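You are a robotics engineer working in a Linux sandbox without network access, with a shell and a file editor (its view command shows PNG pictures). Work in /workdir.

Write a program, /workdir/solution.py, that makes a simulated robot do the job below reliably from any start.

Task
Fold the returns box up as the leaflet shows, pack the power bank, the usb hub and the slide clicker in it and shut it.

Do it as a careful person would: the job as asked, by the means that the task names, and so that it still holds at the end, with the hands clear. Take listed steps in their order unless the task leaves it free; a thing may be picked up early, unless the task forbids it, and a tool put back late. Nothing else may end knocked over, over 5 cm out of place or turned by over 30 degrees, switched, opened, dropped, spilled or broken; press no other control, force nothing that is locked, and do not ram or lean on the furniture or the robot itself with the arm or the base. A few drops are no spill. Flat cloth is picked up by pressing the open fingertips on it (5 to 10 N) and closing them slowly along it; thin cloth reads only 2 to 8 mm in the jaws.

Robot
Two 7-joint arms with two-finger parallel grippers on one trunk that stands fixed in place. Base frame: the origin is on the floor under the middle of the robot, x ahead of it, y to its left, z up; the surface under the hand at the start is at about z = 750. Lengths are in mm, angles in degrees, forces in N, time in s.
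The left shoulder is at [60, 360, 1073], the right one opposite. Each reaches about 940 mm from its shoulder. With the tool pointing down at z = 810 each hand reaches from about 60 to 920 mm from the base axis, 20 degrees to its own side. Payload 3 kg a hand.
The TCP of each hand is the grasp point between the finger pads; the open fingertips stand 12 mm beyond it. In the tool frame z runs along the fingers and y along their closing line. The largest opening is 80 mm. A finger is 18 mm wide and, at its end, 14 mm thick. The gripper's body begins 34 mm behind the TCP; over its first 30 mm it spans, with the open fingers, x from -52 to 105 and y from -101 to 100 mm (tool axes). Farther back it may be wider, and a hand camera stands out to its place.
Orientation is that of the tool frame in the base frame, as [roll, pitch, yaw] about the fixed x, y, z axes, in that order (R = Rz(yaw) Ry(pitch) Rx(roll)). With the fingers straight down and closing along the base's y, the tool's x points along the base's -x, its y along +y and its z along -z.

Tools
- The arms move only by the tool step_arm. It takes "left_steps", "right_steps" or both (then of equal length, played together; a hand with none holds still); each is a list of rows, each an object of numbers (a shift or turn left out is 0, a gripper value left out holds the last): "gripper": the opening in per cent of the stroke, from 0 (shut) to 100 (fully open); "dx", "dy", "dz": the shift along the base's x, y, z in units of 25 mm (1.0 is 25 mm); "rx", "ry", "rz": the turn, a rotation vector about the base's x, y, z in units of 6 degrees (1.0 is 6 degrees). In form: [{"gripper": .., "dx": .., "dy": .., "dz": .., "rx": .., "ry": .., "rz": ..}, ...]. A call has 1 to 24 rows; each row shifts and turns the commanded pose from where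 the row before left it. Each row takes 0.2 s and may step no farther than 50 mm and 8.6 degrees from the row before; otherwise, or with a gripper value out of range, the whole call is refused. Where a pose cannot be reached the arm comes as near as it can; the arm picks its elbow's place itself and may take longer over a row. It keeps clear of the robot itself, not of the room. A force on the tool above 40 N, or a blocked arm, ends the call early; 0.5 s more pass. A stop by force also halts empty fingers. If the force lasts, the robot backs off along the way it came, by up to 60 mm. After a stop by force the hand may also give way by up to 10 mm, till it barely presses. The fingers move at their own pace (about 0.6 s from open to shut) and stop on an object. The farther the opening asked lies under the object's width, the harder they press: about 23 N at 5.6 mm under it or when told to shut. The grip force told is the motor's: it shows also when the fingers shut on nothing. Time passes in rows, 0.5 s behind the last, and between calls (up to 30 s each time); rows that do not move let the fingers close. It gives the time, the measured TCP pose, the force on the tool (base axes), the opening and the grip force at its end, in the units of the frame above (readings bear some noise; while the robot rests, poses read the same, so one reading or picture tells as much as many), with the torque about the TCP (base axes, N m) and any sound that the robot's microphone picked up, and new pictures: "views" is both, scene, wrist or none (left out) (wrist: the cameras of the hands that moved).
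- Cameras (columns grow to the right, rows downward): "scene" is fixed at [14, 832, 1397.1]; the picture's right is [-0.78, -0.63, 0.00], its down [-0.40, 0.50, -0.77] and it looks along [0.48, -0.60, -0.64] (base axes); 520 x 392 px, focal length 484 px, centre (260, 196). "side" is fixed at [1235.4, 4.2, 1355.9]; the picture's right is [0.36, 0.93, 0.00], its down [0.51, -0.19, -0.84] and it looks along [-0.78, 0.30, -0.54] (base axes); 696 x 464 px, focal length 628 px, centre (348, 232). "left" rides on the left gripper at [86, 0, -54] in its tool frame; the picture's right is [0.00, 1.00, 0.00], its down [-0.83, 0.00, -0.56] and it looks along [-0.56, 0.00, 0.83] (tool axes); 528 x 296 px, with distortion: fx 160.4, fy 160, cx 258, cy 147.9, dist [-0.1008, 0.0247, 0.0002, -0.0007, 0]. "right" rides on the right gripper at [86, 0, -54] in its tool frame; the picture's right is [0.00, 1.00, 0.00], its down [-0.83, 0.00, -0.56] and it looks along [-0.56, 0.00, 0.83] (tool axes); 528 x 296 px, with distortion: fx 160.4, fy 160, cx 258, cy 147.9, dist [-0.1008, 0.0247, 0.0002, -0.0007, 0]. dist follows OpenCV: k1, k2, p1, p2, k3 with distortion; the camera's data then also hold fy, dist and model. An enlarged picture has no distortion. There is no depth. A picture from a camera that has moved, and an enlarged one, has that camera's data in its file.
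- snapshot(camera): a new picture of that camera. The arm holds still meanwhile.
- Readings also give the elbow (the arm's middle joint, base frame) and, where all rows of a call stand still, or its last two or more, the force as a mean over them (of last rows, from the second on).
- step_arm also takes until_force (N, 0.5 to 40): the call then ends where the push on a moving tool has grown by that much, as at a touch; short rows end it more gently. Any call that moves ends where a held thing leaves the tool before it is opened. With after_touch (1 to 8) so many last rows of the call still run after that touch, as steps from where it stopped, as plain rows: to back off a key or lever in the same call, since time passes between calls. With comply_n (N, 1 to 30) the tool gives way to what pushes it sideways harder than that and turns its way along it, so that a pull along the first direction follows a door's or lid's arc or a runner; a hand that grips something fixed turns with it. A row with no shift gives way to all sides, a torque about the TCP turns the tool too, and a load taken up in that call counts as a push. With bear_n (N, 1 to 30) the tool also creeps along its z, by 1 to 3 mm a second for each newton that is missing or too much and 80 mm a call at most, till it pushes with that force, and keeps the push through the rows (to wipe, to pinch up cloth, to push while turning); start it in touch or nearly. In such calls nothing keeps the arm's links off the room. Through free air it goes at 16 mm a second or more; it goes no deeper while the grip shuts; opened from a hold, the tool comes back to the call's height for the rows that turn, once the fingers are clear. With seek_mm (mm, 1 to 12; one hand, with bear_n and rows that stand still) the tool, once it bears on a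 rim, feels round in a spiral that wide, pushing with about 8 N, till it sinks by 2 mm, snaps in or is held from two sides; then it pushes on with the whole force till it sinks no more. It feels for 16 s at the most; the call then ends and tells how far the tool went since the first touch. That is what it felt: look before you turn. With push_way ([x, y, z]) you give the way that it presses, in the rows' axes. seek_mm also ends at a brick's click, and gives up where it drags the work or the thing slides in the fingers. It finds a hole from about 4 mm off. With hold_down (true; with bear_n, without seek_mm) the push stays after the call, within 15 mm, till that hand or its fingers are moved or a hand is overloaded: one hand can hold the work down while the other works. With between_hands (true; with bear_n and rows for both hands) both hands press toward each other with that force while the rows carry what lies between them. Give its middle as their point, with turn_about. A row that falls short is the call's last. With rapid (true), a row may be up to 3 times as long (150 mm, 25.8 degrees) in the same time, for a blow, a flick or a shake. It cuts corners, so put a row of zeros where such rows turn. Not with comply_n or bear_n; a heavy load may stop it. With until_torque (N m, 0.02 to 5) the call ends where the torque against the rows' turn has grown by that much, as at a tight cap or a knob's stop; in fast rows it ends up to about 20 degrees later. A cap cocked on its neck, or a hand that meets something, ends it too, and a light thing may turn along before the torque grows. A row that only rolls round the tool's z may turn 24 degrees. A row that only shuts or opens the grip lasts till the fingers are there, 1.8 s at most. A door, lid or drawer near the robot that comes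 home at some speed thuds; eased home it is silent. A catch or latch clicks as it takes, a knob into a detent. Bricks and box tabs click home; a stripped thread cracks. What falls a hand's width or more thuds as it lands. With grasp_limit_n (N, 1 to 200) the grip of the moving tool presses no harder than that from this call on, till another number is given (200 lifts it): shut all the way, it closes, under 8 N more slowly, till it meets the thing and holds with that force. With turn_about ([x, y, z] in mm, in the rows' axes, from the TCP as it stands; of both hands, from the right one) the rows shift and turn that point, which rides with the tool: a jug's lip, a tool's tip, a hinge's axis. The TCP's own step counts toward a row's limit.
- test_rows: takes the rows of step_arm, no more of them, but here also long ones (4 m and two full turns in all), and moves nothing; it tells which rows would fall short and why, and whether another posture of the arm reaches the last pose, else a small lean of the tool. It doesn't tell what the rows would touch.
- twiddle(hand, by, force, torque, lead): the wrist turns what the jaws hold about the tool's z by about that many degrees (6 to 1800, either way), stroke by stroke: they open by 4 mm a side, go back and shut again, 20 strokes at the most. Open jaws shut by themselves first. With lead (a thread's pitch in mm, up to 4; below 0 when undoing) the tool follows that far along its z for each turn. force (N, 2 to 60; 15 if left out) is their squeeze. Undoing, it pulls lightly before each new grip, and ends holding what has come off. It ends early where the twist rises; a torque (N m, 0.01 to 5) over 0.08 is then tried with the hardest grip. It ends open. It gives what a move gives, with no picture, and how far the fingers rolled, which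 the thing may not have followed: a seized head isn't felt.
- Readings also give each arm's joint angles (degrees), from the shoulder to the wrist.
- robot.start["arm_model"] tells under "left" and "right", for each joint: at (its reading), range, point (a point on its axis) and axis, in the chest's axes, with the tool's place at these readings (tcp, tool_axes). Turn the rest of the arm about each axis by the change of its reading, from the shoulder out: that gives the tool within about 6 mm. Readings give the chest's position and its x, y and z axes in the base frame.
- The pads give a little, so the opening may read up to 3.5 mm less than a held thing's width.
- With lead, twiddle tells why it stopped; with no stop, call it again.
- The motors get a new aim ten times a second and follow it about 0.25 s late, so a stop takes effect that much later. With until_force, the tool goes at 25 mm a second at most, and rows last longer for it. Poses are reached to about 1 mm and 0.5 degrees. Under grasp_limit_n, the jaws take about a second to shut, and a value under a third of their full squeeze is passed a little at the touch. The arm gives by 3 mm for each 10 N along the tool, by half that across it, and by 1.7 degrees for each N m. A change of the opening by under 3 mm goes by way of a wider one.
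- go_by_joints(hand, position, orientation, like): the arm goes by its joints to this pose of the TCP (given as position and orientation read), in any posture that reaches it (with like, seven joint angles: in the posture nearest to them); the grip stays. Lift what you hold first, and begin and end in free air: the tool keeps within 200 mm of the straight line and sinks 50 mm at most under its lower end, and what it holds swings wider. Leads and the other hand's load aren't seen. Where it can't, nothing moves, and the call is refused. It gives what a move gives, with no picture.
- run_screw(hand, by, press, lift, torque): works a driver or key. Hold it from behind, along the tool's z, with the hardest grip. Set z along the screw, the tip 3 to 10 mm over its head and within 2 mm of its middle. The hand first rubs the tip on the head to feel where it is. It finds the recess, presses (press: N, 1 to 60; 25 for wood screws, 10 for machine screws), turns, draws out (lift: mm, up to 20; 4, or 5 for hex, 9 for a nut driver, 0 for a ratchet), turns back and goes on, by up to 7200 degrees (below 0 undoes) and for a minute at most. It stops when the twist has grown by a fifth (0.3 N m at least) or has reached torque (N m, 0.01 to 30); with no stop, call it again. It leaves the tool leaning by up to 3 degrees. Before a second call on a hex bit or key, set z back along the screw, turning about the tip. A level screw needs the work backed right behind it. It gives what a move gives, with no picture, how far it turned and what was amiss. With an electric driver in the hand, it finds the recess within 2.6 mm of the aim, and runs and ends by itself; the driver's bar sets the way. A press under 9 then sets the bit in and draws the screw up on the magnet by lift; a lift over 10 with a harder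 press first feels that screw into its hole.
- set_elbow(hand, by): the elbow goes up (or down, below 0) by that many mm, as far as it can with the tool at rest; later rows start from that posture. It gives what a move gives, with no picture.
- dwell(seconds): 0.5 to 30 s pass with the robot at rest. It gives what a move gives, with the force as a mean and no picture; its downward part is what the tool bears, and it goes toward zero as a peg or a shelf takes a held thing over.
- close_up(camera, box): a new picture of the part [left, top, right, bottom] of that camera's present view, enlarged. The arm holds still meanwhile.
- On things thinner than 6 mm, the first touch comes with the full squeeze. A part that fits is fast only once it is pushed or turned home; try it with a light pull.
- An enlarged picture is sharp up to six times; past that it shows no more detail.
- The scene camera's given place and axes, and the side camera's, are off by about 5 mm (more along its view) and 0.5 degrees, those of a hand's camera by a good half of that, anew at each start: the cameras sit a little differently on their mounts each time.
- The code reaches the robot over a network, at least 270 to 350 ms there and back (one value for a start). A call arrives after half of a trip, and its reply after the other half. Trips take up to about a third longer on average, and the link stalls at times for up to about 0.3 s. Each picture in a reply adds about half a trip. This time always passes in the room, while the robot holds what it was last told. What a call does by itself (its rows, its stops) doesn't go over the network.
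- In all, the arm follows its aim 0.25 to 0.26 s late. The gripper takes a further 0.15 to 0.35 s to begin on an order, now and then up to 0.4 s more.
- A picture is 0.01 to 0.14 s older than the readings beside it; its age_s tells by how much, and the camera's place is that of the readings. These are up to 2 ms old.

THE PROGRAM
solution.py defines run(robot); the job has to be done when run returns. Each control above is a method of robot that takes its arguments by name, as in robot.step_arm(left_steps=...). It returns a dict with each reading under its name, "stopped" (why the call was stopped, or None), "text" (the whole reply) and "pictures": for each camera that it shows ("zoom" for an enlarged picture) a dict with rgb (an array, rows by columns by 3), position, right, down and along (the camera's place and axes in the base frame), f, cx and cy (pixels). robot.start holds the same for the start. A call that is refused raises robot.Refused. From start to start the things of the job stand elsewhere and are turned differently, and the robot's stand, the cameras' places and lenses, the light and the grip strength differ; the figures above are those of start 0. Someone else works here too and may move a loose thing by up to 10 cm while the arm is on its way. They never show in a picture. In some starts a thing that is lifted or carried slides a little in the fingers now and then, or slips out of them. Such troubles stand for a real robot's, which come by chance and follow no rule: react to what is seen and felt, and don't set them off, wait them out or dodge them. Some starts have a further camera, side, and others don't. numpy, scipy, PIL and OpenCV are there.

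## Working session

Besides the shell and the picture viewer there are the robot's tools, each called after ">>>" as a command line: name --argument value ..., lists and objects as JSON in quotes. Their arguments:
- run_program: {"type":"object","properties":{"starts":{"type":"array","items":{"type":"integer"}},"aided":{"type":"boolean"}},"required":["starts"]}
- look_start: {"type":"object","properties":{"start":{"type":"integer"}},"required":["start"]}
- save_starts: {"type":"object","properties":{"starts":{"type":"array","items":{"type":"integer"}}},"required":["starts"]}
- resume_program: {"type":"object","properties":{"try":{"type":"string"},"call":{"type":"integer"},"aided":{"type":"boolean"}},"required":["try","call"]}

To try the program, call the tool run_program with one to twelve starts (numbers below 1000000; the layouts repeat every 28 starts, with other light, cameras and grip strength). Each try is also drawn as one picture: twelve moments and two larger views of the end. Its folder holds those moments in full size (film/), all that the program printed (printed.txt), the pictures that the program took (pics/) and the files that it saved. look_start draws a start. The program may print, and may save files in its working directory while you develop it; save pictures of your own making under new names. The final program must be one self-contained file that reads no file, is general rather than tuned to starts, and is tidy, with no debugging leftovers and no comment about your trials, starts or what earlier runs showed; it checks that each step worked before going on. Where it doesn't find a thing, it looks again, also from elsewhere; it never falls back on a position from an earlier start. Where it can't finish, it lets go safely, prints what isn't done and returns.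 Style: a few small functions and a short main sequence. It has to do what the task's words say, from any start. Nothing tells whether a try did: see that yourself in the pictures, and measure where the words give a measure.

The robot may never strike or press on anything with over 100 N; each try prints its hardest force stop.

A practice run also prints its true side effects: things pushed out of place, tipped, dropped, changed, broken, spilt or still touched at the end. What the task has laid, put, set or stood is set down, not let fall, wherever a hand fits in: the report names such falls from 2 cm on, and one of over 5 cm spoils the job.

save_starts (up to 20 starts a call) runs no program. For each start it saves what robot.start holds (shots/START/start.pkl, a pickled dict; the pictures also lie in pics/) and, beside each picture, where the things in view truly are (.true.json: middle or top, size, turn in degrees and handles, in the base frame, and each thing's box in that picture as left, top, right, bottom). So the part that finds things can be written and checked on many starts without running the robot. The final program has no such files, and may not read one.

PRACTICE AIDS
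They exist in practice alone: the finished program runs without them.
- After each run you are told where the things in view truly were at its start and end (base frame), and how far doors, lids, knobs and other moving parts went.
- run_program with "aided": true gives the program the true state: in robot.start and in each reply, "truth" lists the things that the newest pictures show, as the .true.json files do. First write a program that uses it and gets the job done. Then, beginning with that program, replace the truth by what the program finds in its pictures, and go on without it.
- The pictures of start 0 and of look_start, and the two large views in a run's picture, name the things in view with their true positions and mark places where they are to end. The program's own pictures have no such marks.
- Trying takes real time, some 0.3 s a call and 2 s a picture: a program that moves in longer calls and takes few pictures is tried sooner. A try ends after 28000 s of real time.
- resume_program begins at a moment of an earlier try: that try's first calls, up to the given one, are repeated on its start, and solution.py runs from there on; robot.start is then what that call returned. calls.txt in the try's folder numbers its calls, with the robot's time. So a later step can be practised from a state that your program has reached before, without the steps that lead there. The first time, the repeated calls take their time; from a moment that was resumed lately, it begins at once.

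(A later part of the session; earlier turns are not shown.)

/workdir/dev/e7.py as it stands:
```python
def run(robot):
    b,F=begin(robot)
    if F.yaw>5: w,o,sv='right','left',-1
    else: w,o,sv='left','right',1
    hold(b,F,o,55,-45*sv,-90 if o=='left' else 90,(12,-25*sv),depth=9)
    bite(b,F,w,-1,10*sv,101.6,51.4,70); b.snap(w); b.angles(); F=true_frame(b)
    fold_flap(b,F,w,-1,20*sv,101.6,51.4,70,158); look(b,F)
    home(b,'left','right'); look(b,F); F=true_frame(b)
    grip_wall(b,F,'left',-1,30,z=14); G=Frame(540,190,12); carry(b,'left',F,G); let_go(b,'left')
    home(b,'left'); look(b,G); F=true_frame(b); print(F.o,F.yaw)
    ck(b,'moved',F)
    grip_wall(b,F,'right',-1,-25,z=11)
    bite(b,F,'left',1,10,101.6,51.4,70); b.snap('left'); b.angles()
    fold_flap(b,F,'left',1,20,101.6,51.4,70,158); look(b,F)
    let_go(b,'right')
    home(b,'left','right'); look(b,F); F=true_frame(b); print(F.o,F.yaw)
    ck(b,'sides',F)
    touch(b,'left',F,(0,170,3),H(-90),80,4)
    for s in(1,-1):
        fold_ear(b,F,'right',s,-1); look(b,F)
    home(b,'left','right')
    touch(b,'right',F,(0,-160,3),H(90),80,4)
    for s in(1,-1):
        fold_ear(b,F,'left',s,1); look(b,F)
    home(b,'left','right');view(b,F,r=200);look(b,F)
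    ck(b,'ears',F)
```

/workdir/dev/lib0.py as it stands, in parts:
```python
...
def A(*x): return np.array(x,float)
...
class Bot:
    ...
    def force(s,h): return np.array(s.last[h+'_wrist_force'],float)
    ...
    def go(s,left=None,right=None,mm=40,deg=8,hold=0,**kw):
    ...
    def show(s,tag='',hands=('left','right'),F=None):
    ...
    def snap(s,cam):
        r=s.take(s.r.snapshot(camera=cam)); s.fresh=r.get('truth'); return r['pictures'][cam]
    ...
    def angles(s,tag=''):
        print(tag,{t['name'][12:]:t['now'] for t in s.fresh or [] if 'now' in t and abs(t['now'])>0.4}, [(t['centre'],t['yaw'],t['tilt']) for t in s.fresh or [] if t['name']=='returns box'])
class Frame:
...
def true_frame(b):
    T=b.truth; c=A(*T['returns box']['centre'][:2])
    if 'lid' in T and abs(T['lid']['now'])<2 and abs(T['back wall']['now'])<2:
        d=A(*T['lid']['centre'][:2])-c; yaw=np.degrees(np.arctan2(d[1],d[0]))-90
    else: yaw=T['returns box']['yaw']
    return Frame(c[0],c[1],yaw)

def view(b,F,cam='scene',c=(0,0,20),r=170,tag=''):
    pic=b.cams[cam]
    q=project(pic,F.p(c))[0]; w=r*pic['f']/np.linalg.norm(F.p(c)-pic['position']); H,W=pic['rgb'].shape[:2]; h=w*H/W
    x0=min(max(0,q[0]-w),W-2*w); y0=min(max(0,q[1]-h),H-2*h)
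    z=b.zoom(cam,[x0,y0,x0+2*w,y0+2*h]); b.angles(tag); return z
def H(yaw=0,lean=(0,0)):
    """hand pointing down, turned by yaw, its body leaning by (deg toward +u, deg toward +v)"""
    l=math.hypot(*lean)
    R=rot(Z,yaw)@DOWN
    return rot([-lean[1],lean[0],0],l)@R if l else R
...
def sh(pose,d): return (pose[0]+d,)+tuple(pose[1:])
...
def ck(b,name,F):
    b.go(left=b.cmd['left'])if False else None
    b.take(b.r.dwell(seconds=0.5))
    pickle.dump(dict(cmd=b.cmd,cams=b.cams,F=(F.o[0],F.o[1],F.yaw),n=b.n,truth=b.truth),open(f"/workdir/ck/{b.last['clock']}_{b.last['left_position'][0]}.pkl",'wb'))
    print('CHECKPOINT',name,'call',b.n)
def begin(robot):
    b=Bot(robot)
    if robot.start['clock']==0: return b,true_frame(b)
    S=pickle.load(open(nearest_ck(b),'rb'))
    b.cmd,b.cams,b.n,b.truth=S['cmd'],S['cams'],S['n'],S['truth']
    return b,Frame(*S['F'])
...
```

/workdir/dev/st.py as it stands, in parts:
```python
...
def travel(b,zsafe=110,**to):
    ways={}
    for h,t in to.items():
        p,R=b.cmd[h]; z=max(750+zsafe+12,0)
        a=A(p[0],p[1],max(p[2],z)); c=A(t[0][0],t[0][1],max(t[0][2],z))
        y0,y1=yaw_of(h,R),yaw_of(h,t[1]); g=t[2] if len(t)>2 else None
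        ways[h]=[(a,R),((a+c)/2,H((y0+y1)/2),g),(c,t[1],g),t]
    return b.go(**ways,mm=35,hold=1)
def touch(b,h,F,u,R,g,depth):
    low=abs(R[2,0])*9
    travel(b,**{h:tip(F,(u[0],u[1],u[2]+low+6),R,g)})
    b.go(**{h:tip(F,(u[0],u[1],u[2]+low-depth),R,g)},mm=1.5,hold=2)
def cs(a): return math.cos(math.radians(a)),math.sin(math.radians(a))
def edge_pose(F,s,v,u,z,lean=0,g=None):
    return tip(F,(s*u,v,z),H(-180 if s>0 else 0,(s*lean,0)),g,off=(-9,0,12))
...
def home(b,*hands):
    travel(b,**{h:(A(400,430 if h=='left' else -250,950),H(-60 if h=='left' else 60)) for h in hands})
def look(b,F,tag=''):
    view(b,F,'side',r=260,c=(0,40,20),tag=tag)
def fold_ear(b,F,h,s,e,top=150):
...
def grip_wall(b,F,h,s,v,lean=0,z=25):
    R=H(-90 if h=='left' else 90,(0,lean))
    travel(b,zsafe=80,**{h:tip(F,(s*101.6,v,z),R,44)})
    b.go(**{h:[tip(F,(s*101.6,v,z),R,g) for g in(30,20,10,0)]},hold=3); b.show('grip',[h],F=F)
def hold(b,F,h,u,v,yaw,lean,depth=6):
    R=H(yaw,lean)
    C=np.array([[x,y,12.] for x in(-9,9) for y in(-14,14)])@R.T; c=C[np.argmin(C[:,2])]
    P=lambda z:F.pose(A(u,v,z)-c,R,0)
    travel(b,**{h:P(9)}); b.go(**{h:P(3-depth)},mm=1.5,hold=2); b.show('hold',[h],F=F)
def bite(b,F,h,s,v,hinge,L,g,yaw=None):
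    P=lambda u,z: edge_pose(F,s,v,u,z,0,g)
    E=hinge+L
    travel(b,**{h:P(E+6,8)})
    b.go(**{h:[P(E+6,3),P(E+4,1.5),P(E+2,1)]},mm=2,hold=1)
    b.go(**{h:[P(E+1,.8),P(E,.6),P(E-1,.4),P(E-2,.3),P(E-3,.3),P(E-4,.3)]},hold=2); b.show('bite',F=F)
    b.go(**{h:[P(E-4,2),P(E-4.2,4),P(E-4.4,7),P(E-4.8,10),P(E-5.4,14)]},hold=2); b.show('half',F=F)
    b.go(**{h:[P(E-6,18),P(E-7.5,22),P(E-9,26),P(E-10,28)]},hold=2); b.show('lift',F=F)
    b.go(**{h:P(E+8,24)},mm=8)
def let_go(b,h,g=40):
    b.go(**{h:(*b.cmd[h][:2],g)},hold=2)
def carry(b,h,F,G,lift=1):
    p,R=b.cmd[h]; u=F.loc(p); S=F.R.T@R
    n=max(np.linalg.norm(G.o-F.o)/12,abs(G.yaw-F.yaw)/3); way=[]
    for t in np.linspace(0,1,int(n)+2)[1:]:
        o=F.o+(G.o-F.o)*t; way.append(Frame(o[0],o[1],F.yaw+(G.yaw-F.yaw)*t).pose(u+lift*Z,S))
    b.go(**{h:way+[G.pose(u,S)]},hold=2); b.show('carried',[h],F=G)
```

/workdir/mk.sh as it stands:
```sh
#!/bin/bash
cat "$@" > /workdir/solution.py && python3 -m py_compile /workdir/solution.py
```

```bash
cd /workdir; python3 - <<'E'
s=open('/workdir/dev/st.py').read()
i=s.index('def bite('); j=s.index('def let_go')
s=s[:i]+'''def bite(b,F,h,s,v,hinge,L,g,want=10,z=.7):
    P=lambda u,z: edge_pose(F,s,v,u,z,0,g)
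    E=hinge+L
    travel(b,**{h:P(E+6,8)})
    for attempt in range(3):
        b.go(**{h:[P(E+6,3),P(E+4,z+.8),P(E+2,z+.3)]},mm=2,hold=1)
        u=E-2
        for k in range(5):
            b.go(**{h:P(u,z)},mm=1.2,hold=3); f=s*(F.R.T@b.force(h))[0]; b.show('bite',[h],F=F)
            if f>want-1: break
            u-=min(3,(want-f)/2.2)
        way=[P(u-L*(1-cs(a)[0]),z+L*cs(a)[1]) for a in(2,4,7,10,13,16,19)]
        b.go(**{h:way},hold=3); f=s*(F.R.T@b.force(h))[0]; b.show('half',[h],F=F)
        if f>2.5: break
        b.go(**{h:[P(E+6,20),P(E+6,8)]},mm=8); z-=.3; want+=1.5
    b.go(**{h:[P(u+(a-19)*.15-L*(1-cs(a)[0]),z+L*cs(a)[1]) for a in(23,27,31,35)]},hold=2); b.show('lift',[h],F=F)
    b.go(**{h:P(E+8,24)},mm=8)
'''+s[j:]
open('/workdir/dev/st.py','w').write(s)
s=open('/workdir/dev/e7.py').read()
s=s.replace("b.snap(w); b.angles(); F=true_frame(b)","b.snap(w); b.angles(); F=true_frame(b); assert b.truth['left side']['now']>6")
s=s.replace("b.snap('left'); b.angles()","b.snap('left'); b.angles(); assert b.truth['right side']['now']>6")
open('/workdir/dev/e7.py','w').write(s)
E
./mk.sh dev/lib0.py dev/st.py dev/e7.py
```

```text
(no output)
```

>>> run_program --starts '[11]' --aided true

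```text
start 11: the program crashed; ended at 30 s after 12 calls; force stops 0; side effects: returns box is still touched; picture: runs/025_start11/film.png
truly, at the start (base frame, mm): returns box middle [575.0, 242.0, 751.0], turned 15.0 degrees; power bank middle [444.0, -135.0, 760.0], turned 85.0 degrees; returns box inside top [575.0, 244.0, 753.0], turned 15.0 degrees; usb hub middle [739.0, -1.0, 759.0], turned -53.0 degrees; slide clicker middle [638.0, -137.0, 760.0], turned 76.0 degrees; returns box left side middle [453.0, 209.0, 751.0], turned to 0.0 degrees (shut 90.0, open 0.0); returns box left back ear middle [426.0, 307.0, 751.0], turned to 0.0 degrees (shut 90.0, open 0.0); returns box back wall middle [548.0, 341.0, 751.0], turned to -0.0 degrees (shut 90.0, open 0.0); returns box left front ear middle [480.0, 110.0, 751.0], turned to -0.0 degrees (shut 90.0, open 0.0); returns box front wall middle [602.0, 144.0, 751.0], turned to -0.0 degrees (shut 90.0, open 0.0); returns box left lid wing middle [409.0, 407.0, 751.0], turned to 0.0 degrees (shut 90.0, open 0.0); returns box wall top middle [610.0, 116.0, 751.0], turned to -0.0 degrees (shut 90.0, open 0.0); returns box lid middle [522.0, 434.0, 751.0], turned to 0.0 degrees (shut 90.0, open 0.0); returns box inner wall middle [617.0, 88.0, 751.0], turned to -0.0 degrees (shut 90.0, open 0.0); returns box right side middle [698.0, 276.0, 751.0], turned to 0.0 degrees (shut 90.0, open 0.0); returns box right back ear middle [671.0, 374.0, 751.0], turned to 0.0 degrees (shut 90.0, open 0.0)
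truly, at the end (base frame, mm): returns box middle [579.0, 244.0, 751.0], turned 16.0 degrees; power bank middle [444.0, -135.0, 760.0], turned 85.0 degrees; returns box inside top [579.0, 245.0, 753.0], turned 16.0 degrees; usb hub middle [739.0, -1.0, 759.0], turned -53.0 degrees; slide clicker middle [638.0, -137.0, 760.0], turned 76.0 degrees; returns box left side middle [457.0, 209.0, 752.0], turned to 0.0 degrees (shut 90.0, open 0.0); returns box back wall middle [552.0, 342.0, 751.0], turned to 0.1 degrees (shut 90.0, open 0.0); returns box right side middle [702.0, 278.0, 752.0], turned to 0.1 degrees (shut 90.0, open 0.0); returns box right back ear middle [674.0, 376.0, 752.0], turned to 0.1 degrees (shut 90.0, open 0.0); returns box left front ear middle [485.0, 111.0, 752.0], turned to 0.0 degrees (shut 90.0, open 0.0); returns box left back ear middle [430.0, 307.0, 752.0], turned to 0.1 degrees (shut 90.0, open 0.0); returns box front wall middle [607.0, 145.0, 752.0], turned to -0.0 degrees (shut 90.0, open 0.0); returns box lid middle [525.0, 436.0, 752.0], turned to -0.0 degrees (shut 90.0, open 0.0); returns box right front ear middle [730.0, 179.0, 752.0], turned to -0.0 degrees (shut 90.0, open 0.0); returns box right lid wing middle [637.0, 470.0, 751.0], turned to 0.0 degrees (shut 90.0, open 0.0); returns box wall top middle [615.0, 117.0, 752.0], turned to -0.0 degrees (shut 90.0, open 0.0)
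truly, parts that move: returns box left side turns from 90 (shut) to 0 (open) degrees: 0 at the start, 0 to 14.6 on the way, 0 at the end; returns box left back ear turns from 90 (shut) to 0 (open) degrees: 0 at the start, 0 to 0.1 on the way, 0.1 at the end; returns box back wall turns from 90 (shut) to 0 (open) degrees: -0 at the start, -0 to 0.1 on the way, 0.1 at the end; returns box left front ear turns from 90 (shut) to 0 (open) degrees: -0 at the start, -0 to -0 on the way, 0 at the end; returns box front wall turns from 90 (shut) to 0 (open) degrees: -0 at the start, -0 to -0 on the way, -0 at the end; returns box left lid wing turns from 90 (shut) to 0 (open) degrees: 0 at the start, 0 to 0 on the way, 0 at the end; returns box wall top turns from 90 (shut) to 0 (open) degrees: -0 at the start, -0 to -0 on the way, -0 at the end; returns box lid turns from 90 (shut) to 0 (open) degrees: 0 at the start, -0.1 to 0 on the way, -0 at the end
hold 7.2 l p[44.6 41.6 17.9] e[ 0.5 -0.9  6.7] f[-4.2  1.9 17.5] o0.1 g22.5 
bite 17.0 r p[-160.2   -9.6   12.9] e[-0.2  0.4  0.2] f[-2.9 -1.   0.5] o70.0 g0.2 
bite 19.0 r p[-158.5   -9.8   12.7] e[-1.5  0.2  0. ] f[-6.  -1.5  1.9] o70.0 g0.0 
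bite 20.9 r p[-157.5   -9.2   12.9] e[-2.3  0.8  0.2] f[-7.8 -2.9  3. ] o70.0 g0.1 
bite 22.6 r p[-157.1   -9.2   12.9] e[-3.   0.8  0.2] f[-9.6 -1.2  2.9] o70.0 g0.1 
half 25.4 r p[-153.5   -9.    27.2] e[-2.2  1.  -2.2] f[-10.6  -2.4  -0.8] o69.9 g0.0 
lift 27.5 r p[-146.6   -9.4   42. ] e[ 0.7  0.6 -0.2] f[ 0.3 -0.1  0.1] o70.0 g0.1 
 {} [([579.0, 244.0, 751.0], 16.0, 0)]
Traceback (most recent call last):
  File "solution.py", line 249, in run
    bite(b,F,w,-1,10*sv,101.6,51.4,70); b.snap(w); b.angles(); F=true_frame(b); assert b.truth['left side']['now']>6
                                                                                       ^^^^^^^^^^^^^^^^^^^^^^^^^^^^^
AssertionError
```

```bash
cd /workdir; cut -c1-200 runs/025_start11/printed.txt | head -28
```

```text
hold 7.2 l p[44.6 41.6 17.9] e[ 0.5 -0.9  6.7] f[-4.2  1.9 17.5] o0.1 g22.5 
bite 17.0 r p[-160.2   -9.6   12.9] e[-0.2  0.4  0.2] f[-2.9 -1.   0.5] o70.0 g0.2 
bite 19.0 r p[-158.5   -9.8   12.7] e[-1.5  0.2  0. ] f[-6.  -1.5  1.9] o70.0 g0.0 
bite 20.9 r p[-157.5   -9.2   12.9] e[-2.3  0.8  0.2] f[-7.8 -2.9  3. ] o70.0 g0.1 
bite 22.6 r p[-157.1   -9.2   12.9] e[-3.   0.8  0.2] f[-9.6 -1.2  2.9] o70.0 g0.1 
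half 25.4 r p[-153.5   -9.    27.2] e[-2.2  1.  -2.2] f[-10.6  -2.4  -0.8] o69.9 g0.0 
lift 27.5 r p[-146.6   -9.4   42. ] e[ 0.7  0.6 -0.2] f[ 0.3 -0.1  0.1] o70.0 g0.1 
 {} [([579.0, 244.0, 751.0], 16.0, 0)]
Traceback (most recent call last):
  File "solution.py", line 249, in run
    bite(b,F,w,-1,10*sv,101.6,51.4,70); b.snap(w); b.angles(); F=true_frame(b); assert b.truth['left side']['now']>6
                                                                                       ^^^^^^^^^^^^^^^^^^^^^^^^^^^^^
AssertionError
```

```bash
cd /workdir; python3 - <<'E'
s=open('/workdir/dev/st.py').read()
i=s.index('def bite('); j=s.index('def let_go')
s=s[:i]+'''def bite(b,F,h,s,v,hinge,L,g,z=.6):
    P=lambda u,z: edge_pose(F,s,v,u,z,0,g)
    E=hinge+L
    travel(b,**{h:P(E+6,8)})
    u=E-2
    for a0,a1,want in((0,10,9),(1.7,24,8),(6,42,7)):
        b.go(**{h:[P(E+5,3),P(E+3,z+.8),P(E+2,z+.3)]},mm=2,hold=1)
        for k in range(5):
            b.go(**{h:P(u,z)},mm=1.2,hold=3); f=s*(F.R.T@b.force(h))[0]; b.show('bite',[h],F=F)
            if f>want-1.5: break
            u-=min(3.5,(want-f)/1.5)
        way=[P(u-L*(cs(a0)[0]-cs(a)[0])+max(0,a-10)*.08,z+L*(cs(a)[1]-cs(a0)[1])) for a in np.linspace(a0,a1,int((a1-a0)/3)+3)[1:]]
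        b.go(**{h:way},hold=3); b.show('up',[h],F=F); b.snap(h); b.angles()
        b.go(**{h:[sh(way[-1],F.R@A(s*12,0,0)),P(E+6,8)]},mm=6); b.snap(h); b.angles()
'''+s[j:]
open('/workdir/dev/st.py','w').write(s)
E
./mk.sh dev/lib0.py dev/st.py dev/e7.py
```

```text
(no output)
```

>>> run_program --starts '[11]' --aided true

```text
start 11: the program crashed; ended at 54 s after 25 calls; force stops 0; side effects: returns box is still touched; picture: runs/026_start11/film.png
truly, at the start (base frame, mm): returns box middle [575.0, 242.0, 751.0], turned 15.0 degrees; power bank middle [444.0, -135.0, 760.0], turned 85.0 degrees; returns box inside top [575.0, 244.0, 753.0], turned 15.0 degrees; usb hub middle [739.0, -1.0, 759.0], turned -53.0 degrees; slide clicker middle [638.0, -137.0, 760.0], turned 76.0 degrees; returns box left side middle [453.0, 209.0, 751.0], turned to 0.0 degrees (shut 90.0, open 0.0); returns box left back ear middle [426.0, 307.0, 751.0], turned to 0.0 degrees (shut 90.0, open 0.0); returns box back wall middle [548.0, 341.0, 751.0], turned to -0.0 degrees (shut 90.0, open 0.0); returns box left front ear middle [480.0, 110.0, 751.0], turned to -0.0 degrees (shut 90.0, open 0.0); returns box front wall middle [602.0, 144.0, 751.0], turned to -0.0 degrees (shut 90.0, open 0.0); returns box left lid wing middle [409.0, 407.0, 751.0], turned to 0.0 degrees (shut 90.0, open 0.0); returns box wall top middle [610.0, 116.0, 751.0], turned to -0.0 degrees (shut 90.0, open 0.0); returns box lid middle [522.0, 434.0, 751.0], turned to 0.0 degrees (shut 90.0, open 0.0); returns box inner wall middle [617.0, 88.0, 751.0], turned to -0.0 degrees (shut 90.0, open 0.0); returns box right side middle [698.0, 276.0, 751.0], turned to 0.0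 degrees (shut 90.0, open 0.0); returns box right back ear middle [671.0, 374.0, 751.0], turned to 0.0 degrees (shut 90.0, open 0.0)
truly, at the end (base frame, mm): returns box middle [580.0, 244.0, 751.0], turned 16.0 degrees; power bank middle [444.0, -135.0, 760.0], turned 85.0 degrees; returns box inside top [579.0, 246.0, 753.0], turned 16.0 degrees; usb hub middle [739.0, -1.0, 759.0], turned -53.0 degrees; slide clicker middle [638.0, -137.0, 760.0], turned 76.0 degrees; returns box left side middle [457.0, 209.0, 753.0], turned to 2.7 degrees (shut 90.0, open 0.0); returns box back wall middle [552.0, 342.0, 751.0], turned to 0.1 degrees (shut 90.0, open 0.0); returns box right side middle [702.0, 279.0, 752.0], turned to 0.1 degrees (shut 90.0, open 0.0); returns box right back ear middle [674.0, 376.0, 752.0], turned to 0.1 degrees (shut 90.0, open 0.0); returns box left front ear middle [485.0, 111.0, 753.0], turned to 0.0 degrees (shut 90.0, open 0.0); returns box left back ear middle [430.0, 307.0, 753.0], turned to 0.1 degrees (shut 90.0, open 0.0); returns box front wall middle [608.0, 146.0, 752.0], turned to -0.0 degrees (shut 90.0, open 0.0); returns box lid middle [526.0, 436.0, 752.0], turned to -0.0 degrees (shut 90.0, open 0.0); returns box right front ear middle [730.0, 180.0, 752.0], turned to -0.0 degrees (shut 90.0, open 0.0); returns box right lid wing middle [637.0, 470.0, 752.0], turned to 0.0 degrees (shut 90.0, open 0.0); returns box wall top middle [615.0, 118.0, 752.0], turned to -0.0 degrees (shut 90.0, open 0.0)
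truly, parts that move: returns box left side turns from 90 (shut) to 0 (open) degrees: 0 at the start, 0 to 8.1 on the way, 2.7 at the end; returns box left back ear turns from 90 (shut) to 0 (open) degrees: 0 at the start, 0 to 0.1 on the way, 0.1 at the end; returns box back wall turns from 90 (shut) to 0 (open) degrees: -0 at the start, -0 to 0.1 on the way, 0.1 at the end; returns box left front ear turns from 90 (shut) to 0 (open) degrees: -0 at the start, -0 to -0 on the way, 0 at the end; returns box front wall turns from 90 (shut) to 0 (open) degrees: -0 at the start, -0 to -0 on the way, -0 at the end; returns box left lid wing turns from 90 (shut) to 0 (open) degrees: 0 at the start, 0 to 0 on the way, 0 at the end; returns box wall top turns from 90 (shut) to 0 (open) degrees: -0 at the start, -0 to -0 on the way, -0 at the end; returns box lid turns from 90 (shut) to 0 (open) degrees: 0 at the start, -0.1 to 0 on the way, -0 at the end
hold 7.2 l p[44.6 41.4 17.8] e[ 0.5 -1.1  6.6] f[-5.7  1.8 18. ] o0.1 g22.5 
bite 16.8 r p[-160.3   -9.8   13.1] e[-0.3  0.2  0.5] f[-2.1 -0.7  0. ] o70.1 g0.6 
bite 18.8 r p[-158.2   -9.5   12.8] e[-1.7  0.5  0.2] f[-5.8 -0.2  0.9] o70.1 g0.0 
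bite 20.7 r p[-157.2   -9.3   12.9] e[-2.9  0.7  0.3] f[-8.8 -3.   4. ] o70.1 g0.3 
up 23.2 r p[-156.6   -9.6   20.6] e[-3.   0.4 -0.9] f[-6.6  0.1 -1.1] o70.0 g0.1 
 {'left side': 8.0} [([579.0, 243.0, 751.0], 16.0, 0)]
 {} [([579.0, 243.0, 751.0], 16.0, 0)]
bite 31.4 r p[-156.9   -9.4   12.7] e[-2.5  0.6  0.1] f[-7.3 -0.1  1.1] o69.6 g0.1 
up 34.7 r p[-151.2   -9.2   32.1] e[-0.2  0.8  0.1] f[ 0.4  0.1 -0.3] o70.1 g0.1 
 {} [([579.0, 244.0, 751.0], 16.0, 0)]
 {} [([579.0, 244.0, 751.0], 16.0, 0)]
bite 43.3 r p[-156.7   -8.8   13.3] e[-2.4  1.2  0.7] f[-4.5 -0.8  1.2] o70.1 g0.1 
bite 45.2 r p[-156.3   -8.7   13.3] e[-3.6  1.3  0.7] f[-9.2 -1.6  4.4] o70.2 g0.0 
up 49.5 r p[-141.5   -8.8   42.5] e[0.8 1.2 0.9] f[ 0.6 -0.3 -0.5] o70.3 g0.0 
 {'left side': 2.7} [([580.0, 244.0, 751.0], 16.0, 0)]
 {'left side': 2.7} [([580.0, 244.0, 751.0], 16.0, 0)]
 {'left side': 2.7} [([580.0, 244.0, 751.0], 16.0, 0)]
Traceback (most recent call last):
  File "solution.py", line 246, in run
    bite(b,F,w,-1,10*sv,101.6,51.4,70); b.snap(w); b.angles(); F=true_frame(b); assert b.truth['left side']['now']>6
                                                                                       ^^^^^^^^^^^^^^^^^^^^^^^^^^^^^
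AssertionError
```

```bash
cd /workdir; cut -c1-200 runs/026_start11/printed.txt | head -46
```

```text
hold 7.2 l p[44.6 41.4 17.8] e[ 0.5 -1.1  6.6] f[-5.7  1.8 18. ] o0.1 g22.5 
bite 16.8 r p[-160.3   -9.8   13.1] e[-0.3  0.2  0.5] f[-2.1 -0.7  0. ] o70.1 g0.6 
bite 18.8 r p[-158.2   -9.5   12.8] e[-1.7  0.5  0.2] f[-5.8 -0.2  0.9] o70.1 g0.0 
bite 20.7 r p[-157.2   -9.3   12.9] e[-2.9  0.7  0.3] f[-8.8 -3.   4. ] o70.1 g0.3 
up 23.2 r p[-156.6   -9.6   20.6] e[-3.   0.4 -0.9] f[-6.6  0.1 -1.1] o70.0 g0.1 
 {'left side': 8.0} [([579.0, 243.0, 751.0], 16.0, 0)]
 {} [([579.0, 243.0, 751.0], 16.0, 0)]
bite 31.4 r p[-156.9   -9.4   12.7] e[-2.5  0.6  0.1] f[-7.3 -0.1  1.1] o69.6 g0.1 
up 34.7 r p[-151.2   -9.2   32.1] e[-0.2  0.8  0.1] f[ 0.4  0.1 -0.3] o70.1 g0.1 
 {} [([579.0, 244.0, 751.0], 16.0, 0)]
 {} [([579.0, 244.0, 751.0], 16.0, 0)]
bite 43.3 r p[-156.7   -8.8   13.3] e[-2.4  1.2  0.7] f[-4.5 -0.8  1.2] o70.1 g0.1 
bite 45.2 r p[-156.3   -8.7   13.3] e[-3.6  1.3  0.7] f[-9.2 -1.6  4.4] o70.2 g0.0 
up 49.5 r p[-141.5   -8.8   42.5] e[0.8 1.2 0.9] f[ 0.6 -0.3 -0.5] o70.3 g0.0 
 {'left side': 2.7} [([580.0, 244.0, 751.0], 16.0, 0)]
 {'left side': 2.7} [([580.0, 244.0, 751.0], 16.0, 0)]
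 {'left side': 2.7} [([580.0, 244.0, 751.0], 16.0, 0)]
Traceback (most recent call last):
  File "solution.py", line 246, in run
    bite(b,F,w,-1,10*sv,101.6,51.4,70); b.snap(w); b.angles(); F=true_frame(b); assert b.truth['left side']['now']>6
                                                                                       ^^^^^^^^^^^^^^^^^^^^^^^^^^^^^
AssertionError
```

```bash
cd /workdir; python3 - <<'E'
s=open('/workdir/dev/st.py').read()
i=s.index('def bite('); j=s.index('def let_go')
s=s[:i]+'''def bite(b,F,h,s,v,hinge,L,g,z=-.3,want=12,top=35,step=3.5):
    P=lambda u,z: edge_pose(F,s,v,u,z,0,g)
    E=hinge+L
    travel(b,**{h:P(E+6,8)})
    u=E-3
    b.go(**{h:[P(E+5,3),P(E+3,1.5),P(E+2,1),P(E+1,.8),P(E,.4),P(E-1,z)]},mm=2)
    for k in range(5):
        b.go(**{h:P(u,z)},mm=1.2,hold=2); f=s*(F.R.T@b.force(h))[0]; b.show('bite',[h],F=F)
        if f>want-1.5: break
        u-=min(4,(want-f)/1.7)
    way=[P(u-L*(1-cs(a)[0])+max(0,a-12)*.12,z+L*cs(a)[1]*.93) for a in [1.5]+list(np.arange(step,top+.1,step))]
    b.go(**{h:way}); b.show('up',[h],F=F)
    b.go(**{h:[sh(way[-1],F.R@A(s*22,0,0)),P(E+8,15)]},mm=8); b.snap(h); b.angles()
'''+s[j:]
open('/workdir/dev/st.py','w').write(s)
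E
cat > dev/e9.py <<'E'
def run(robot):
    b,F=begin(robot)
    hold(b,F,'left',55,45,-90,(12,25),depth=12)
    bite(b,F,'right',-1,-10,101.6,51.4,70)
    home(b,'left','right'); look(b,F); F=true_frame(b)
    hold(b,F,'right',-55,-45,90,(-12,-25),depth=12)
    bite(b,F,'left',1,10,101.6,51.4,70)
    home(b,'left','right'); look(b,F); F=true_frame(b)
    hold(b,F,'right',30,175,90,(0,-28),depth=12)
    bite(b,F,'left',-1,214,97,44,36)
    home(b,'left','right'); look(b,F); F=true_frame(b)
    hold(b,F,'right',-40,175,90,(-10,-28),depth=12)
    bite(b,F,'left',1,214,97,44,36)
    home(b,'left','right'); look(b,F)
E
./mk.sh dev/lib0.py dev/st.py dev/e9.py
```

```text
(no output)
```

>>> run_program --starts '[14]' --aided true

```text
start 14: the program ran to its end; ended at 142 s after 51 calls; force stops 0; side effects: none; picture: runs/027_start14/film.png
truly, at the start (base frame, mm): returns box middle [505.0, 108.0, 751.0], turned 11.0 degrees; power bank middle [454.0, -147.0, 760.0], turned -142.0 degrees; returns box inside top [505.0, 110.0, 753.0], turned 11.0 degrees; usb hub middle [564.0, -146.0, 759.0], turned 77.0 degrees; slide clicker middle [574.0, -302.0, 760.0], turned -94.0 degrees; returns box right side middle [630.0, 133.0, 751.0], turned to 0.0 degrees (shut 90.0, open 0.0); returns box right back ear middle [610.0, 233.0, 751.0], turned to 0.0 degrees (shut 90.0, open 0.0); returns box right front ear middle [650.0, 32.0, 751.0], turned to -0.0 degrees (shut 90.0, open 0.0); leaflet middle [941.0, 175.0, 883.0], turned -97.0 degrees; returns box right lid wing middle [580.0, 329.0, 751.0], turned to 0.0 degrees (shut 90.0, open 0.0); returns box back wall middle [485.0, 208.0, 751.0], turned to -0.0 degrees (shut 90.0, open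 0.0); returns box front wall middle [525.0, 8.0, 751.0], turned to -0.0 degrees (shut 90.0, open 0.0); returns box lid middle [466.0, 303.0, 751.0], turned to -0.0 degrees (shut 90.0, open 0.0); returns box wall top middle [531.0, -21.0, 751.0], turned to -0.0 degrees (shut 90.0, open 0.0); returns box inner wall middle [537.0, -48.0, 751.0], turned to -0.0 degrees (shut 90.0, open 0.0); returns box left side middle [381.0, 83.0, 751.0], turned to -0.0 degrees (shut 90.0, open 0.0)
truly, at the end (base frame, mm): returns box middle [507.0, 109.0, 752.0], turned 13.0 degrees; power bank middle [454.0, -147.0, 760.0], turned -142.0 degrees; returns box inside top [507.0, 111.0, 753.0], turned 13.0 degrees; usb hub middle [564.0, -146.0, 759.0], turned 77.0 degrees; slide clicker middle [574.0, -302.0, 760.0], turned -94.0 degrees; returns box lid flap middle [442.0, 394.0, 752.0], turned to 0.1 degrees (shut 90.0, open 0.0); returns box lid middle [463.0, 304.0, 751.0], turned to 0.0 degrees (shut 90.0, open 0.0); returns box left lid wing middle [348.0, 281.0, 752.0], turned to 0.1 degrees (shut 90.0, open 0.0); returns box right lid wing middle [575.0, 333.0, 752.0], turned to 2.9 degrees (shut 90.0, open 0.0); returns box left front ear middle [406.0, -19.0, 754.0], turned to -0.0 degrees (shut 90.0, open 0.0); returns box back wall middle [484.0, 209.0, 752.0], turned to -0.0 degrees (shut 90.0, open 0.0); returns box inner wall middle [543.0, -46.0, 752.0], turned to -0.0 degrees (shut 90.0, open 0.0); returns box left back ear middle [361.0, 180.0, 754.0], turned to 0.0 degrees (shut 90.0, open 0.0); returns box wall top middle [536.0, -18.0, 752.0], turned to -0.0 degrees (shut 90.0, open 0.0); returns box right back ear middle [608.0, 237.0, 756.0], turned to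 0.1 degrees (shut 90.0, open 0.0); returns box front wall middle [530.0, 10.0, 752.0], turned to 0.1 degrees (shut 90.0, open 0.0)
truly, parts that move: returns box right side turns from 90 (shut) to 0 (open) degrees: 0 at the start, 0 to 31.6 on the way, 10.5 at the end; returns box right back ear turns from 90 (shut) to 0 (open) degrees: 0 at the start, 0 to 0.1 on the way, 0.1 at the end; returns box right front ear turns from 90 (shut) to 0 (open) degrees: -0 at the start, -0 to -0 on the way, -0 at the end; returns box right lid wing turns from 90 (shut) to 0 (open) degrees: 0 at the start, 0 to 2.9 on the way, 2.9 at the end; returns box back wall turns from 90 (shut) to 0 (open) degrees: -0 at the start, -0.1 to 0.1 on the way, -0 at the end; returns box front wall turns from 90 (shut) to 0 (open) degrees: -0 at the start, -0 to 0.1 on the way, 0.1 at the end; returns box lid turns from 90 (shut) to 0 (open) degrees: -0 at the start, -0.1 to 0.1 on the way, 0 at the end; returns box wall top turns from 90 (shut) to 0 (open) degrees: -0 at the start, -0 to -0 on the way, -0 at the end
] f[-10.7  -2.5   2. ] o70.0 g0.0 
up 24.4 r p[-144.5   -9.5   40.2] e[1.2 0.5 1.1] f[ 1.5 -0.3  0.1] o69.9 g0.1 
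 {'left side': 6.4} [([511.0, 109.0, 751.0], 12.0, 0)]
 {} [([507.0, 108.0, 751.0], 12.0, 0)]
hold 39.3 r p[-43.8 -41.7  17.7] e[0.4 0.8 9.5] f[-6.7 -1.1 20.5] o0.0 g31.1 
bite 48.5 l p[161.9   9.8  12.5] e[ 2.9 -0.2  0.8] f[ 7.2 -1.3 -0.7] o70.6 g0.0 
bite 50.4 l p[161.   11.2  12.8] e[4.9 1.2 1.1] f[10.1  0.3  0. ] o70.6 g0.7 
bite 51.9 l p[160.6  11.6  13.3] e[5.6 1.6 1.6] f[11.7  1.7  0.4] o70.6 g0.3 
up 55.0 l p[152.3  11.6  41.1] e[3.8 1.6 2. ] f[9.3 0.3 1.9] o70.5 g0.1 
 {'right side': 10.5, 'left side': 6.4} [([506.0, 109.0, 751.0], 12.0, 0)]
 {} [([506.0, 109.0, 752.0], 12.0, 0)]
hold 71.8 r p[ 17.1 178.1  17.6] e[ 1.1  0.8 11.8] f[-6.2 -2.9 19. ] o0.0 g31.3 
STOPPED None ['left hand out of reach, approached as far as the arm can: row 10 (row 10: the arm would meet the other arm; short by 19.0 mm and 7.0 degrees)']
bite 93.4 l p[-135.6  236.7  121.6] e[ 11.4  22.7 109.9] f[ 0.6 -0.1  1. ] o36.3 g0.0 
bite 95.6 l p[-135.6  236.7  121.6] e[  7.4  22.7 109.9] f[-0.6 -0.4  0.1] o36.3 g0.0 
bite 97.7 l p[-135.6  236.7  121.6] e[  3.4  22.7 109.9] f[-0.2  0.5  0.4] o36.3 g0.0 
bite 99.7 l p[-135.6  236.7  121.6] e[ -0.6  22.7 109.9] f[0.6 0.8 0.6] o36.3 g0.0 
bite 101.8 l p[-135.6  236.7  121.6] e[ -4.6  22.7 109.9] f[-0.2  1.1 -0.6] o36.3 g0.1 
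STOPPED None ['left hand out of reach, approached as far as the arm can: row 1 (row 1: the arm would meet the other arm; short by 4.0 mm and 0.0 degrees)']
up 102.9 l p[-135.6  236.7  121.6] e[0. 0. 0.] f[ 0.4  0.  -0.3] o36.3 g0.2 ['left hand out of reach, approached as far as the arm can: row 1 (row 1: the arm would meet the other arm; short by 4.0 mm and 0.0 degrees)']
STOPPED None ['left hand out of reach, approached as far as the arm can: row 1 (row 1: the arm would meet the other arm; short by 8.0 mm and 1.0 degrees)']
 {'right side': 10.5, 'left side': 6.4} [([507.0, 110.0, 752.0], 12.0, 0)]
 {} [([507.0, 110.0, 752.0], 12.0, 0)]
hold 119.9 r p[-27.8 176.7  17.9] e[ 0.8 -0.1  9.9] f[-2.2 -1.6 16.9] o0.0 g31.1 
bite 129.0 l p[148.5 215.7  13.4] e[1.5 1.7 1.7] f[8.1 0.  0.7] o36.3 g0.1 
bite 130.7 l p[147.4 216.5  13.3] e[2.6 2.5 1.6] f[10.6  0.4  0.1] o36.3 g0.1 
up 133.8 l p[138.4 214.8  35. ] e[-1.1  0.8 -0.2] f[0.4 0.8 0.2] o36.3 g0.1 
 {'right lid wing': 2.9, 'left side': 6.5, 'right side': 10.5} [([507.0, 110.0, 752.0], 13.0, 0)]
 {'right lid wing': 2.9} [([507.0, 109.0, 752.0], 13.0, 0)]
```

```bash
cd /workdir
python3 - <<'E'
s=open('/workdir/dev/st.py').read()
s+='''
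def fold_flap(b,F,h,s,v,hinge,L,g,top,a0=8,z=.6,want=7):
    P=lambda u,z,lean=0: edge_pose(F,s,v,u,z,lean,g)
    E=hinge+L
    u=E-2
    b.go(**{h:[P(E+8,8),P(E+5,3),P(E+3,1.5),P(E+2,1)]},mm=5)
    for k in range(5):
        b.go(**{h:P(u,z)},mm=1.5,hold=2); f=s*(F.R.T@b.force(h))[0]; b.show('bite2',[h],F=F)
        if f>want-1.5: break
        u-=min(4,(want-f)/1.7)
    i0=hinge+L*cs(a0)[0]-u; way=[]; r=L-12
    for a in np.linspace(a0,90,21)[1:]:
        c,sn=cs(a); t=(a-a0)/(90-a0)
        way.append(P(hinge+L*c+1.5*sn*t-i0*max(0,1-2*t),z+L*(sn-cs(a0)[1])*(1-.1*t)))
    def out(a):
        c,sn=cs(a); return P(hinge+r*c+1.5*sn,1.5+r*sn-1.5*c,min(10,(a-90)*.3) if a>90 else 0)
    b.go(**{h:way},hold=3); b.show('90',F=F)
    b.go(**{h:[out(a) for a in np.linspace(95,top,12)]},hold=3); b.show(f'over{top}',F=F)
    b.go(**{h:[out(a) for a in np.linspace(top,90,9)]+[P(hinge+25,r)]},mm=8)
'''
open('/workdir/dev/st.py','w').write(s)
E
cat > dev/e7.py <<'E'
def run(robot):
    b,F=begin(robot)
    if F.yaw>5: w,o,sv='right','left',-1
    else: w,o,sv='left','right',1
    hold(b,F,o,55,-45*sv,-90 if o=='left' else 90,(12,-25*sv),depth=12)
    bite(b,F,w,-1,10*sv,101.6,51.4,70); F=true_frame(b)
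    fold_flap(b,F,w,-1,15*sv,101.6,51.4,70,158); look(b,F)
    home(b,'left','right'); look(b,F); F=true_frame(b); assert b.truth['left side']['now']>70
    grip_wall(b,F,'left',-1,30,z=14); G=Frame(520,170,12); carry(b,'left',F,G); let_go(b,'left')
    home(b,'left'); look(b,G); F=true_frame(b); print(F.o,F.yaw)
    ck(b,'moved',F)
    grip_wall(b,F,'right',-1,-25,z=11)
    bite(b,F,'left',1,10,101.6,51.4,70)
    fold_flap(b,F,'left',1,15,101.6,51.4,70,158); look(b,F)
    let_go(b,'right')
    home(b,'left','right'); look(b,F); F=true_frame(b); print(F.o,F.yaw); assert b.truth['right side']['now']>70
    ck(b,'sides',F)
    touch(b,'left',F,(0,170,3),H(-90),80,4)
    for s in(1,-1):
        fold_ear(b,F,'right',s,-1); look(b,F)
    home(b,'left','right')
    touch(b,'right',F,(0,-160,3),H(90),80,4)
    for s in(1,-1):
        fold_ear(b,F,'left',s,1); look(b,F)
    home(b,'left','right');view(b,F,r=200);look(b,F)
    ck(b,'ears',F)
E
./mk.sh dev/lib0.py dev/st.py dev/e7.py
```

```text
(no output)
```

>>> run_program --starts '[11]' --aided true

```text
start 11: the program crashed; ended at 115 s after 45 calls; force stops 1, the hardest at 42 N; side effects: none; picture: runs/028_start11/film.png
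truly, at the start (base frame, mm): returns box middle [575.0, 242.0, 751.0], turned 15.0 degrees; power bank middle [444.0, -135.0, 760.0], turned 85.0 degrees; returns box inside top [575.0, 244.0, 753.0], turned 15.0 degrees; usb hub middle [739.0, -1.0, 759.0], turned -53.0 degrees; slide clicker middle [638.0, -137.0, 760.0], turned 76.0 degrees; returns box left side middle [453.0, 209.0, 751.0], turned to 0.0 degrees (shut 90.0, open 0.0); returns box left back ear middle [426.0, 307.0, 751.0], turned to 0.0 degrees (shut 90.0, open 0.0); returns box back wall middle [548.0, 341.0, 751.0], turned to -0.0 degrees (shut 90.0, open 0.0); returns box left front ear middle [480.0, 110.0, 751.0], turned to -0.0 degrees (shut 90.0, open 0.0); returns box front wall middle [602.0, 144.0, 751.0], turned to -0.0 degrees (shut 90.0, open 0.0); returns box left lid wing middle [409.0, 407.0, 751.0], turned to 0.0 degrees (shut 90.0, open 0.0); returns box wall top middle [610.0, 116.0, 751.0], turned to -0.0 degrees (shut 90.0, open 0.0); returns box lid middle [522.0, 434.0, 751.0], turned to 0.0 degrees (shut 90.0, open 0.0); returns box inner wall middle [617.0, 88.0, 751.0], turned to -0.0 degrees (shut 90.0, open 0.0); returns box right side middle [698.0, 276.0, 751.0], turned to 0.0 degrees (shut 90.0, open 0.0); returns box right back ear middle [671.0, 374.0, 751.0], turned to 0.0 degrees (shut 90.0, open 0.0)
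truly, at the end (base frame, mm): returns box middle [508.0, 170.0, 752.0], turned 12.0 degrees; power bank middle [444.0, -135.0, 760.0], turned 85.0 degrees; returns box inside top [508.0, 172.0, 753.0], turned 12.0 degrees; usb hub middle [739.0, -1.0, 759.0], turned -53.0 degrees; slide clicker middle [638.0, -137.0, 760.0], turned 76.0 degrees; returns box lid flap middle [446.0, 455.0, 752.0], turned to 0.0 degrees (shut 90.0, open 0.0); returns box lid middle [465.0, 365.0, 751.0], turned to 0.0 degrees (shut 90.0, open 0.0); returns box left lid wing middle [351.0, 343.0, 752.0], turned to 0.5 degrees (shut 90.0, open 0.0); returns box left back ear middle [376.0, 244.0, 775.0], turned to -14.9 degrees (shut 90.0, open 0.0); returns box back wall middle [486.0, 270.0, 752.0], turned to -0.0 degrees (shut 90.0, open 0.0); returns box right lid wing middle [579.0, 393.0, 752.0], turned to 0.2 degrees (shut 90.0, open 0.0); returns box right back ear middle [610.0, 297.0, 752.0], turned to 0.2 degrees (shut 90.0, open 0.0); returns box left side middle [404.0, 147.0, 777.0], turned to 78.8 degrees (shut 90.0, open 0.0); returns box left front ear middle [419.0, 47.0, 775.0], turned to -14.9 degrees (shut 90.0, open 0.0); returns box inner wall middle [543.0, 15.0, 752.0], turned to -0.0 degrees (shut 90.0, open 0.0); returns box wall top middle [537.0, 42.0, 752.0], turned to -0.0 degrees (shut 90.0, open 0.0)
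truly, parts that move: returns box left side turns from 90 (shut) to 0 (open) degrees: 0 at the start, 0 to 148.2 on the way, 78.8 at the end; returns box left back ear turns from 90 (shut) to 0 (open) degrees: 0 at the start, -31.4 to 0.1 on the way, -14.9 at the end; returns box back wall turns from 90 (shut) to 0 (open) degrees: -0 at the start, -0 to 1.5 on the way, -0 at the end; returns box left front ear turns from 90 (shut) to 0 (open) degrees: -0 at the start, -31.5 to -0 on the way, -14.9 at the end; returns box front wall turns from 90 (shut) to 0 (open) degrees: -0 at the start, -0 to 0.2 on the way, 0.2 at the end; returns box left lid wing turns from 90 (shut) to 0 (open) degrees: 0 at the start, 0 to 0.5 on the way, 0.5 at the end; returns box wall top turns from 90 (shut) to 0 (open) degrees: -0 at the start, -0 to -0 on the way, -0 at the end; returns box lid turns from 90 (shut) to 0 (open) degrees: 0 at the start, -0.1 to 0 on the way, 0 at the end
5.8 -2.5 13.3] o70.1 g0.0 
 {'left side': 78.7, 'left front ear': -15.0, 'left back ear': -15.0} [([581.0, 244.0, 751.0], 16.0, 0)]
 {'left back ear': -15.0, 'left side': 78.6, 'left front ear': -15.0} [([577.0, 243.0, 751.0], 16.0, 0)]
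grip 54.9 l p[-101.7   29.8   26.6] e[-0.1 -0.2  0.6] f[-0.1 -0.4 -0.1] o2.8 g28.9 
carried 57.9 l p[-100.1   30.5   26.5] e[1.5 0.5 0.5] f[-1.2  1.2  4.7] o2.8 g29.1 
 {'left back ear': -14.9, 'left side': 78.8, 'left front ear': -15.0} [([521.0, 171.0, 751.0], 12.0, 0)]
[521. 171. 750.] 11.873849102373597
CHECKPOINT moved call 25
grip 71.9 r p[-100.1  -24.9   23. ] e[1.5 0.1 0. ] f[-0.2 -0.7 -0.3] o2.7 g29.3 
bite 80.8 l p[160.9  12.6  12.8] e[1.9 2.6 1.1] f[5.8 1.  0.7] o69.8 g0.0 
bite 82.9 l p[158.7  12.3  12.8] e[3.4 2.3 1.1] f[8.5 0.5 0.4] o69.8 g0.1 
bite 84.5 l p[157.5  13.4  13. ] e[4.2 3.4 1.3] f[10.7  1.1  0. ] o69.8 g0.1 
up 87.6 l p[153.5  13.3  42.9] e[6.8 3.3 3.8] f[17.5  3.6  2.1] o69.8 g0.1 
 {'left side': 89.9, 'left front ear': -14.9, 'left back ear': -14.9} [([523.0, 170.0, 752.0], 12.0, 0)]
bite2 93.9 l p[161.7  16.5  12.8] e[1.7 1.5 0.2] f[3.2 1.  0.4] o69.9 g0.2 
bite2 95.6 l p[160.3  17.2  12.5] e[ 2.5  2.2 -0.1] f[ 6.3  0.8 -0.1] o69.9 g0.0 
STOPPED stopped in row 18 (left hand): the force on the tool passed its limit at 42 N (the readings are from after the stop); the commanded pose is now the measured one []
90 100.6 l p[139.5  20.4  60.6] e[0. 0. 0.] f[-0.6 -0.7  0.3] o69.8 g0.1 | r p[-113.2  -23.3   22.9] e[-11.6   1.7  -0.1] f[ 0.5 -0.7  0.2] o2.7 g28.9 
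over158 104.4 l p[76.7 15.3 28.7] e[0.1 0.3 0.8] f[ 0.1 -0.5 -0.3] o69.8 g0.0 | r p[-113.5  -23.2   22.8] e[-11.9   1.8  -0.2] f[ 0.9 -0.4 -0.1] o2.7 g29.2 
 {'left side': 91.6, 'left front ear': -14.9, 'left back ear': -14.9} [([508.0, 170.0, 752.0], 12.0, 0)]
 {'left lid wing': 0.5, 'left back ear': -14.9, 'left side': 78.8, 'left front ear': -14.9} [([508.0, 170.0, 752.0], 12.0, 0)]
[508. 170. 750.] 12.435441502527652
Traceback (most recent call last):
  File "solution.py", line 274, in run
    home(b,'left','right'); look(b,F); F=true_frame(b); print(F.o,F.yaw); assert b.truth['right side']['now']>70
                                                                                 ^^^^^^^^^^^^^^^^^^^^^^^^^^^^^^^
AssertionError
```

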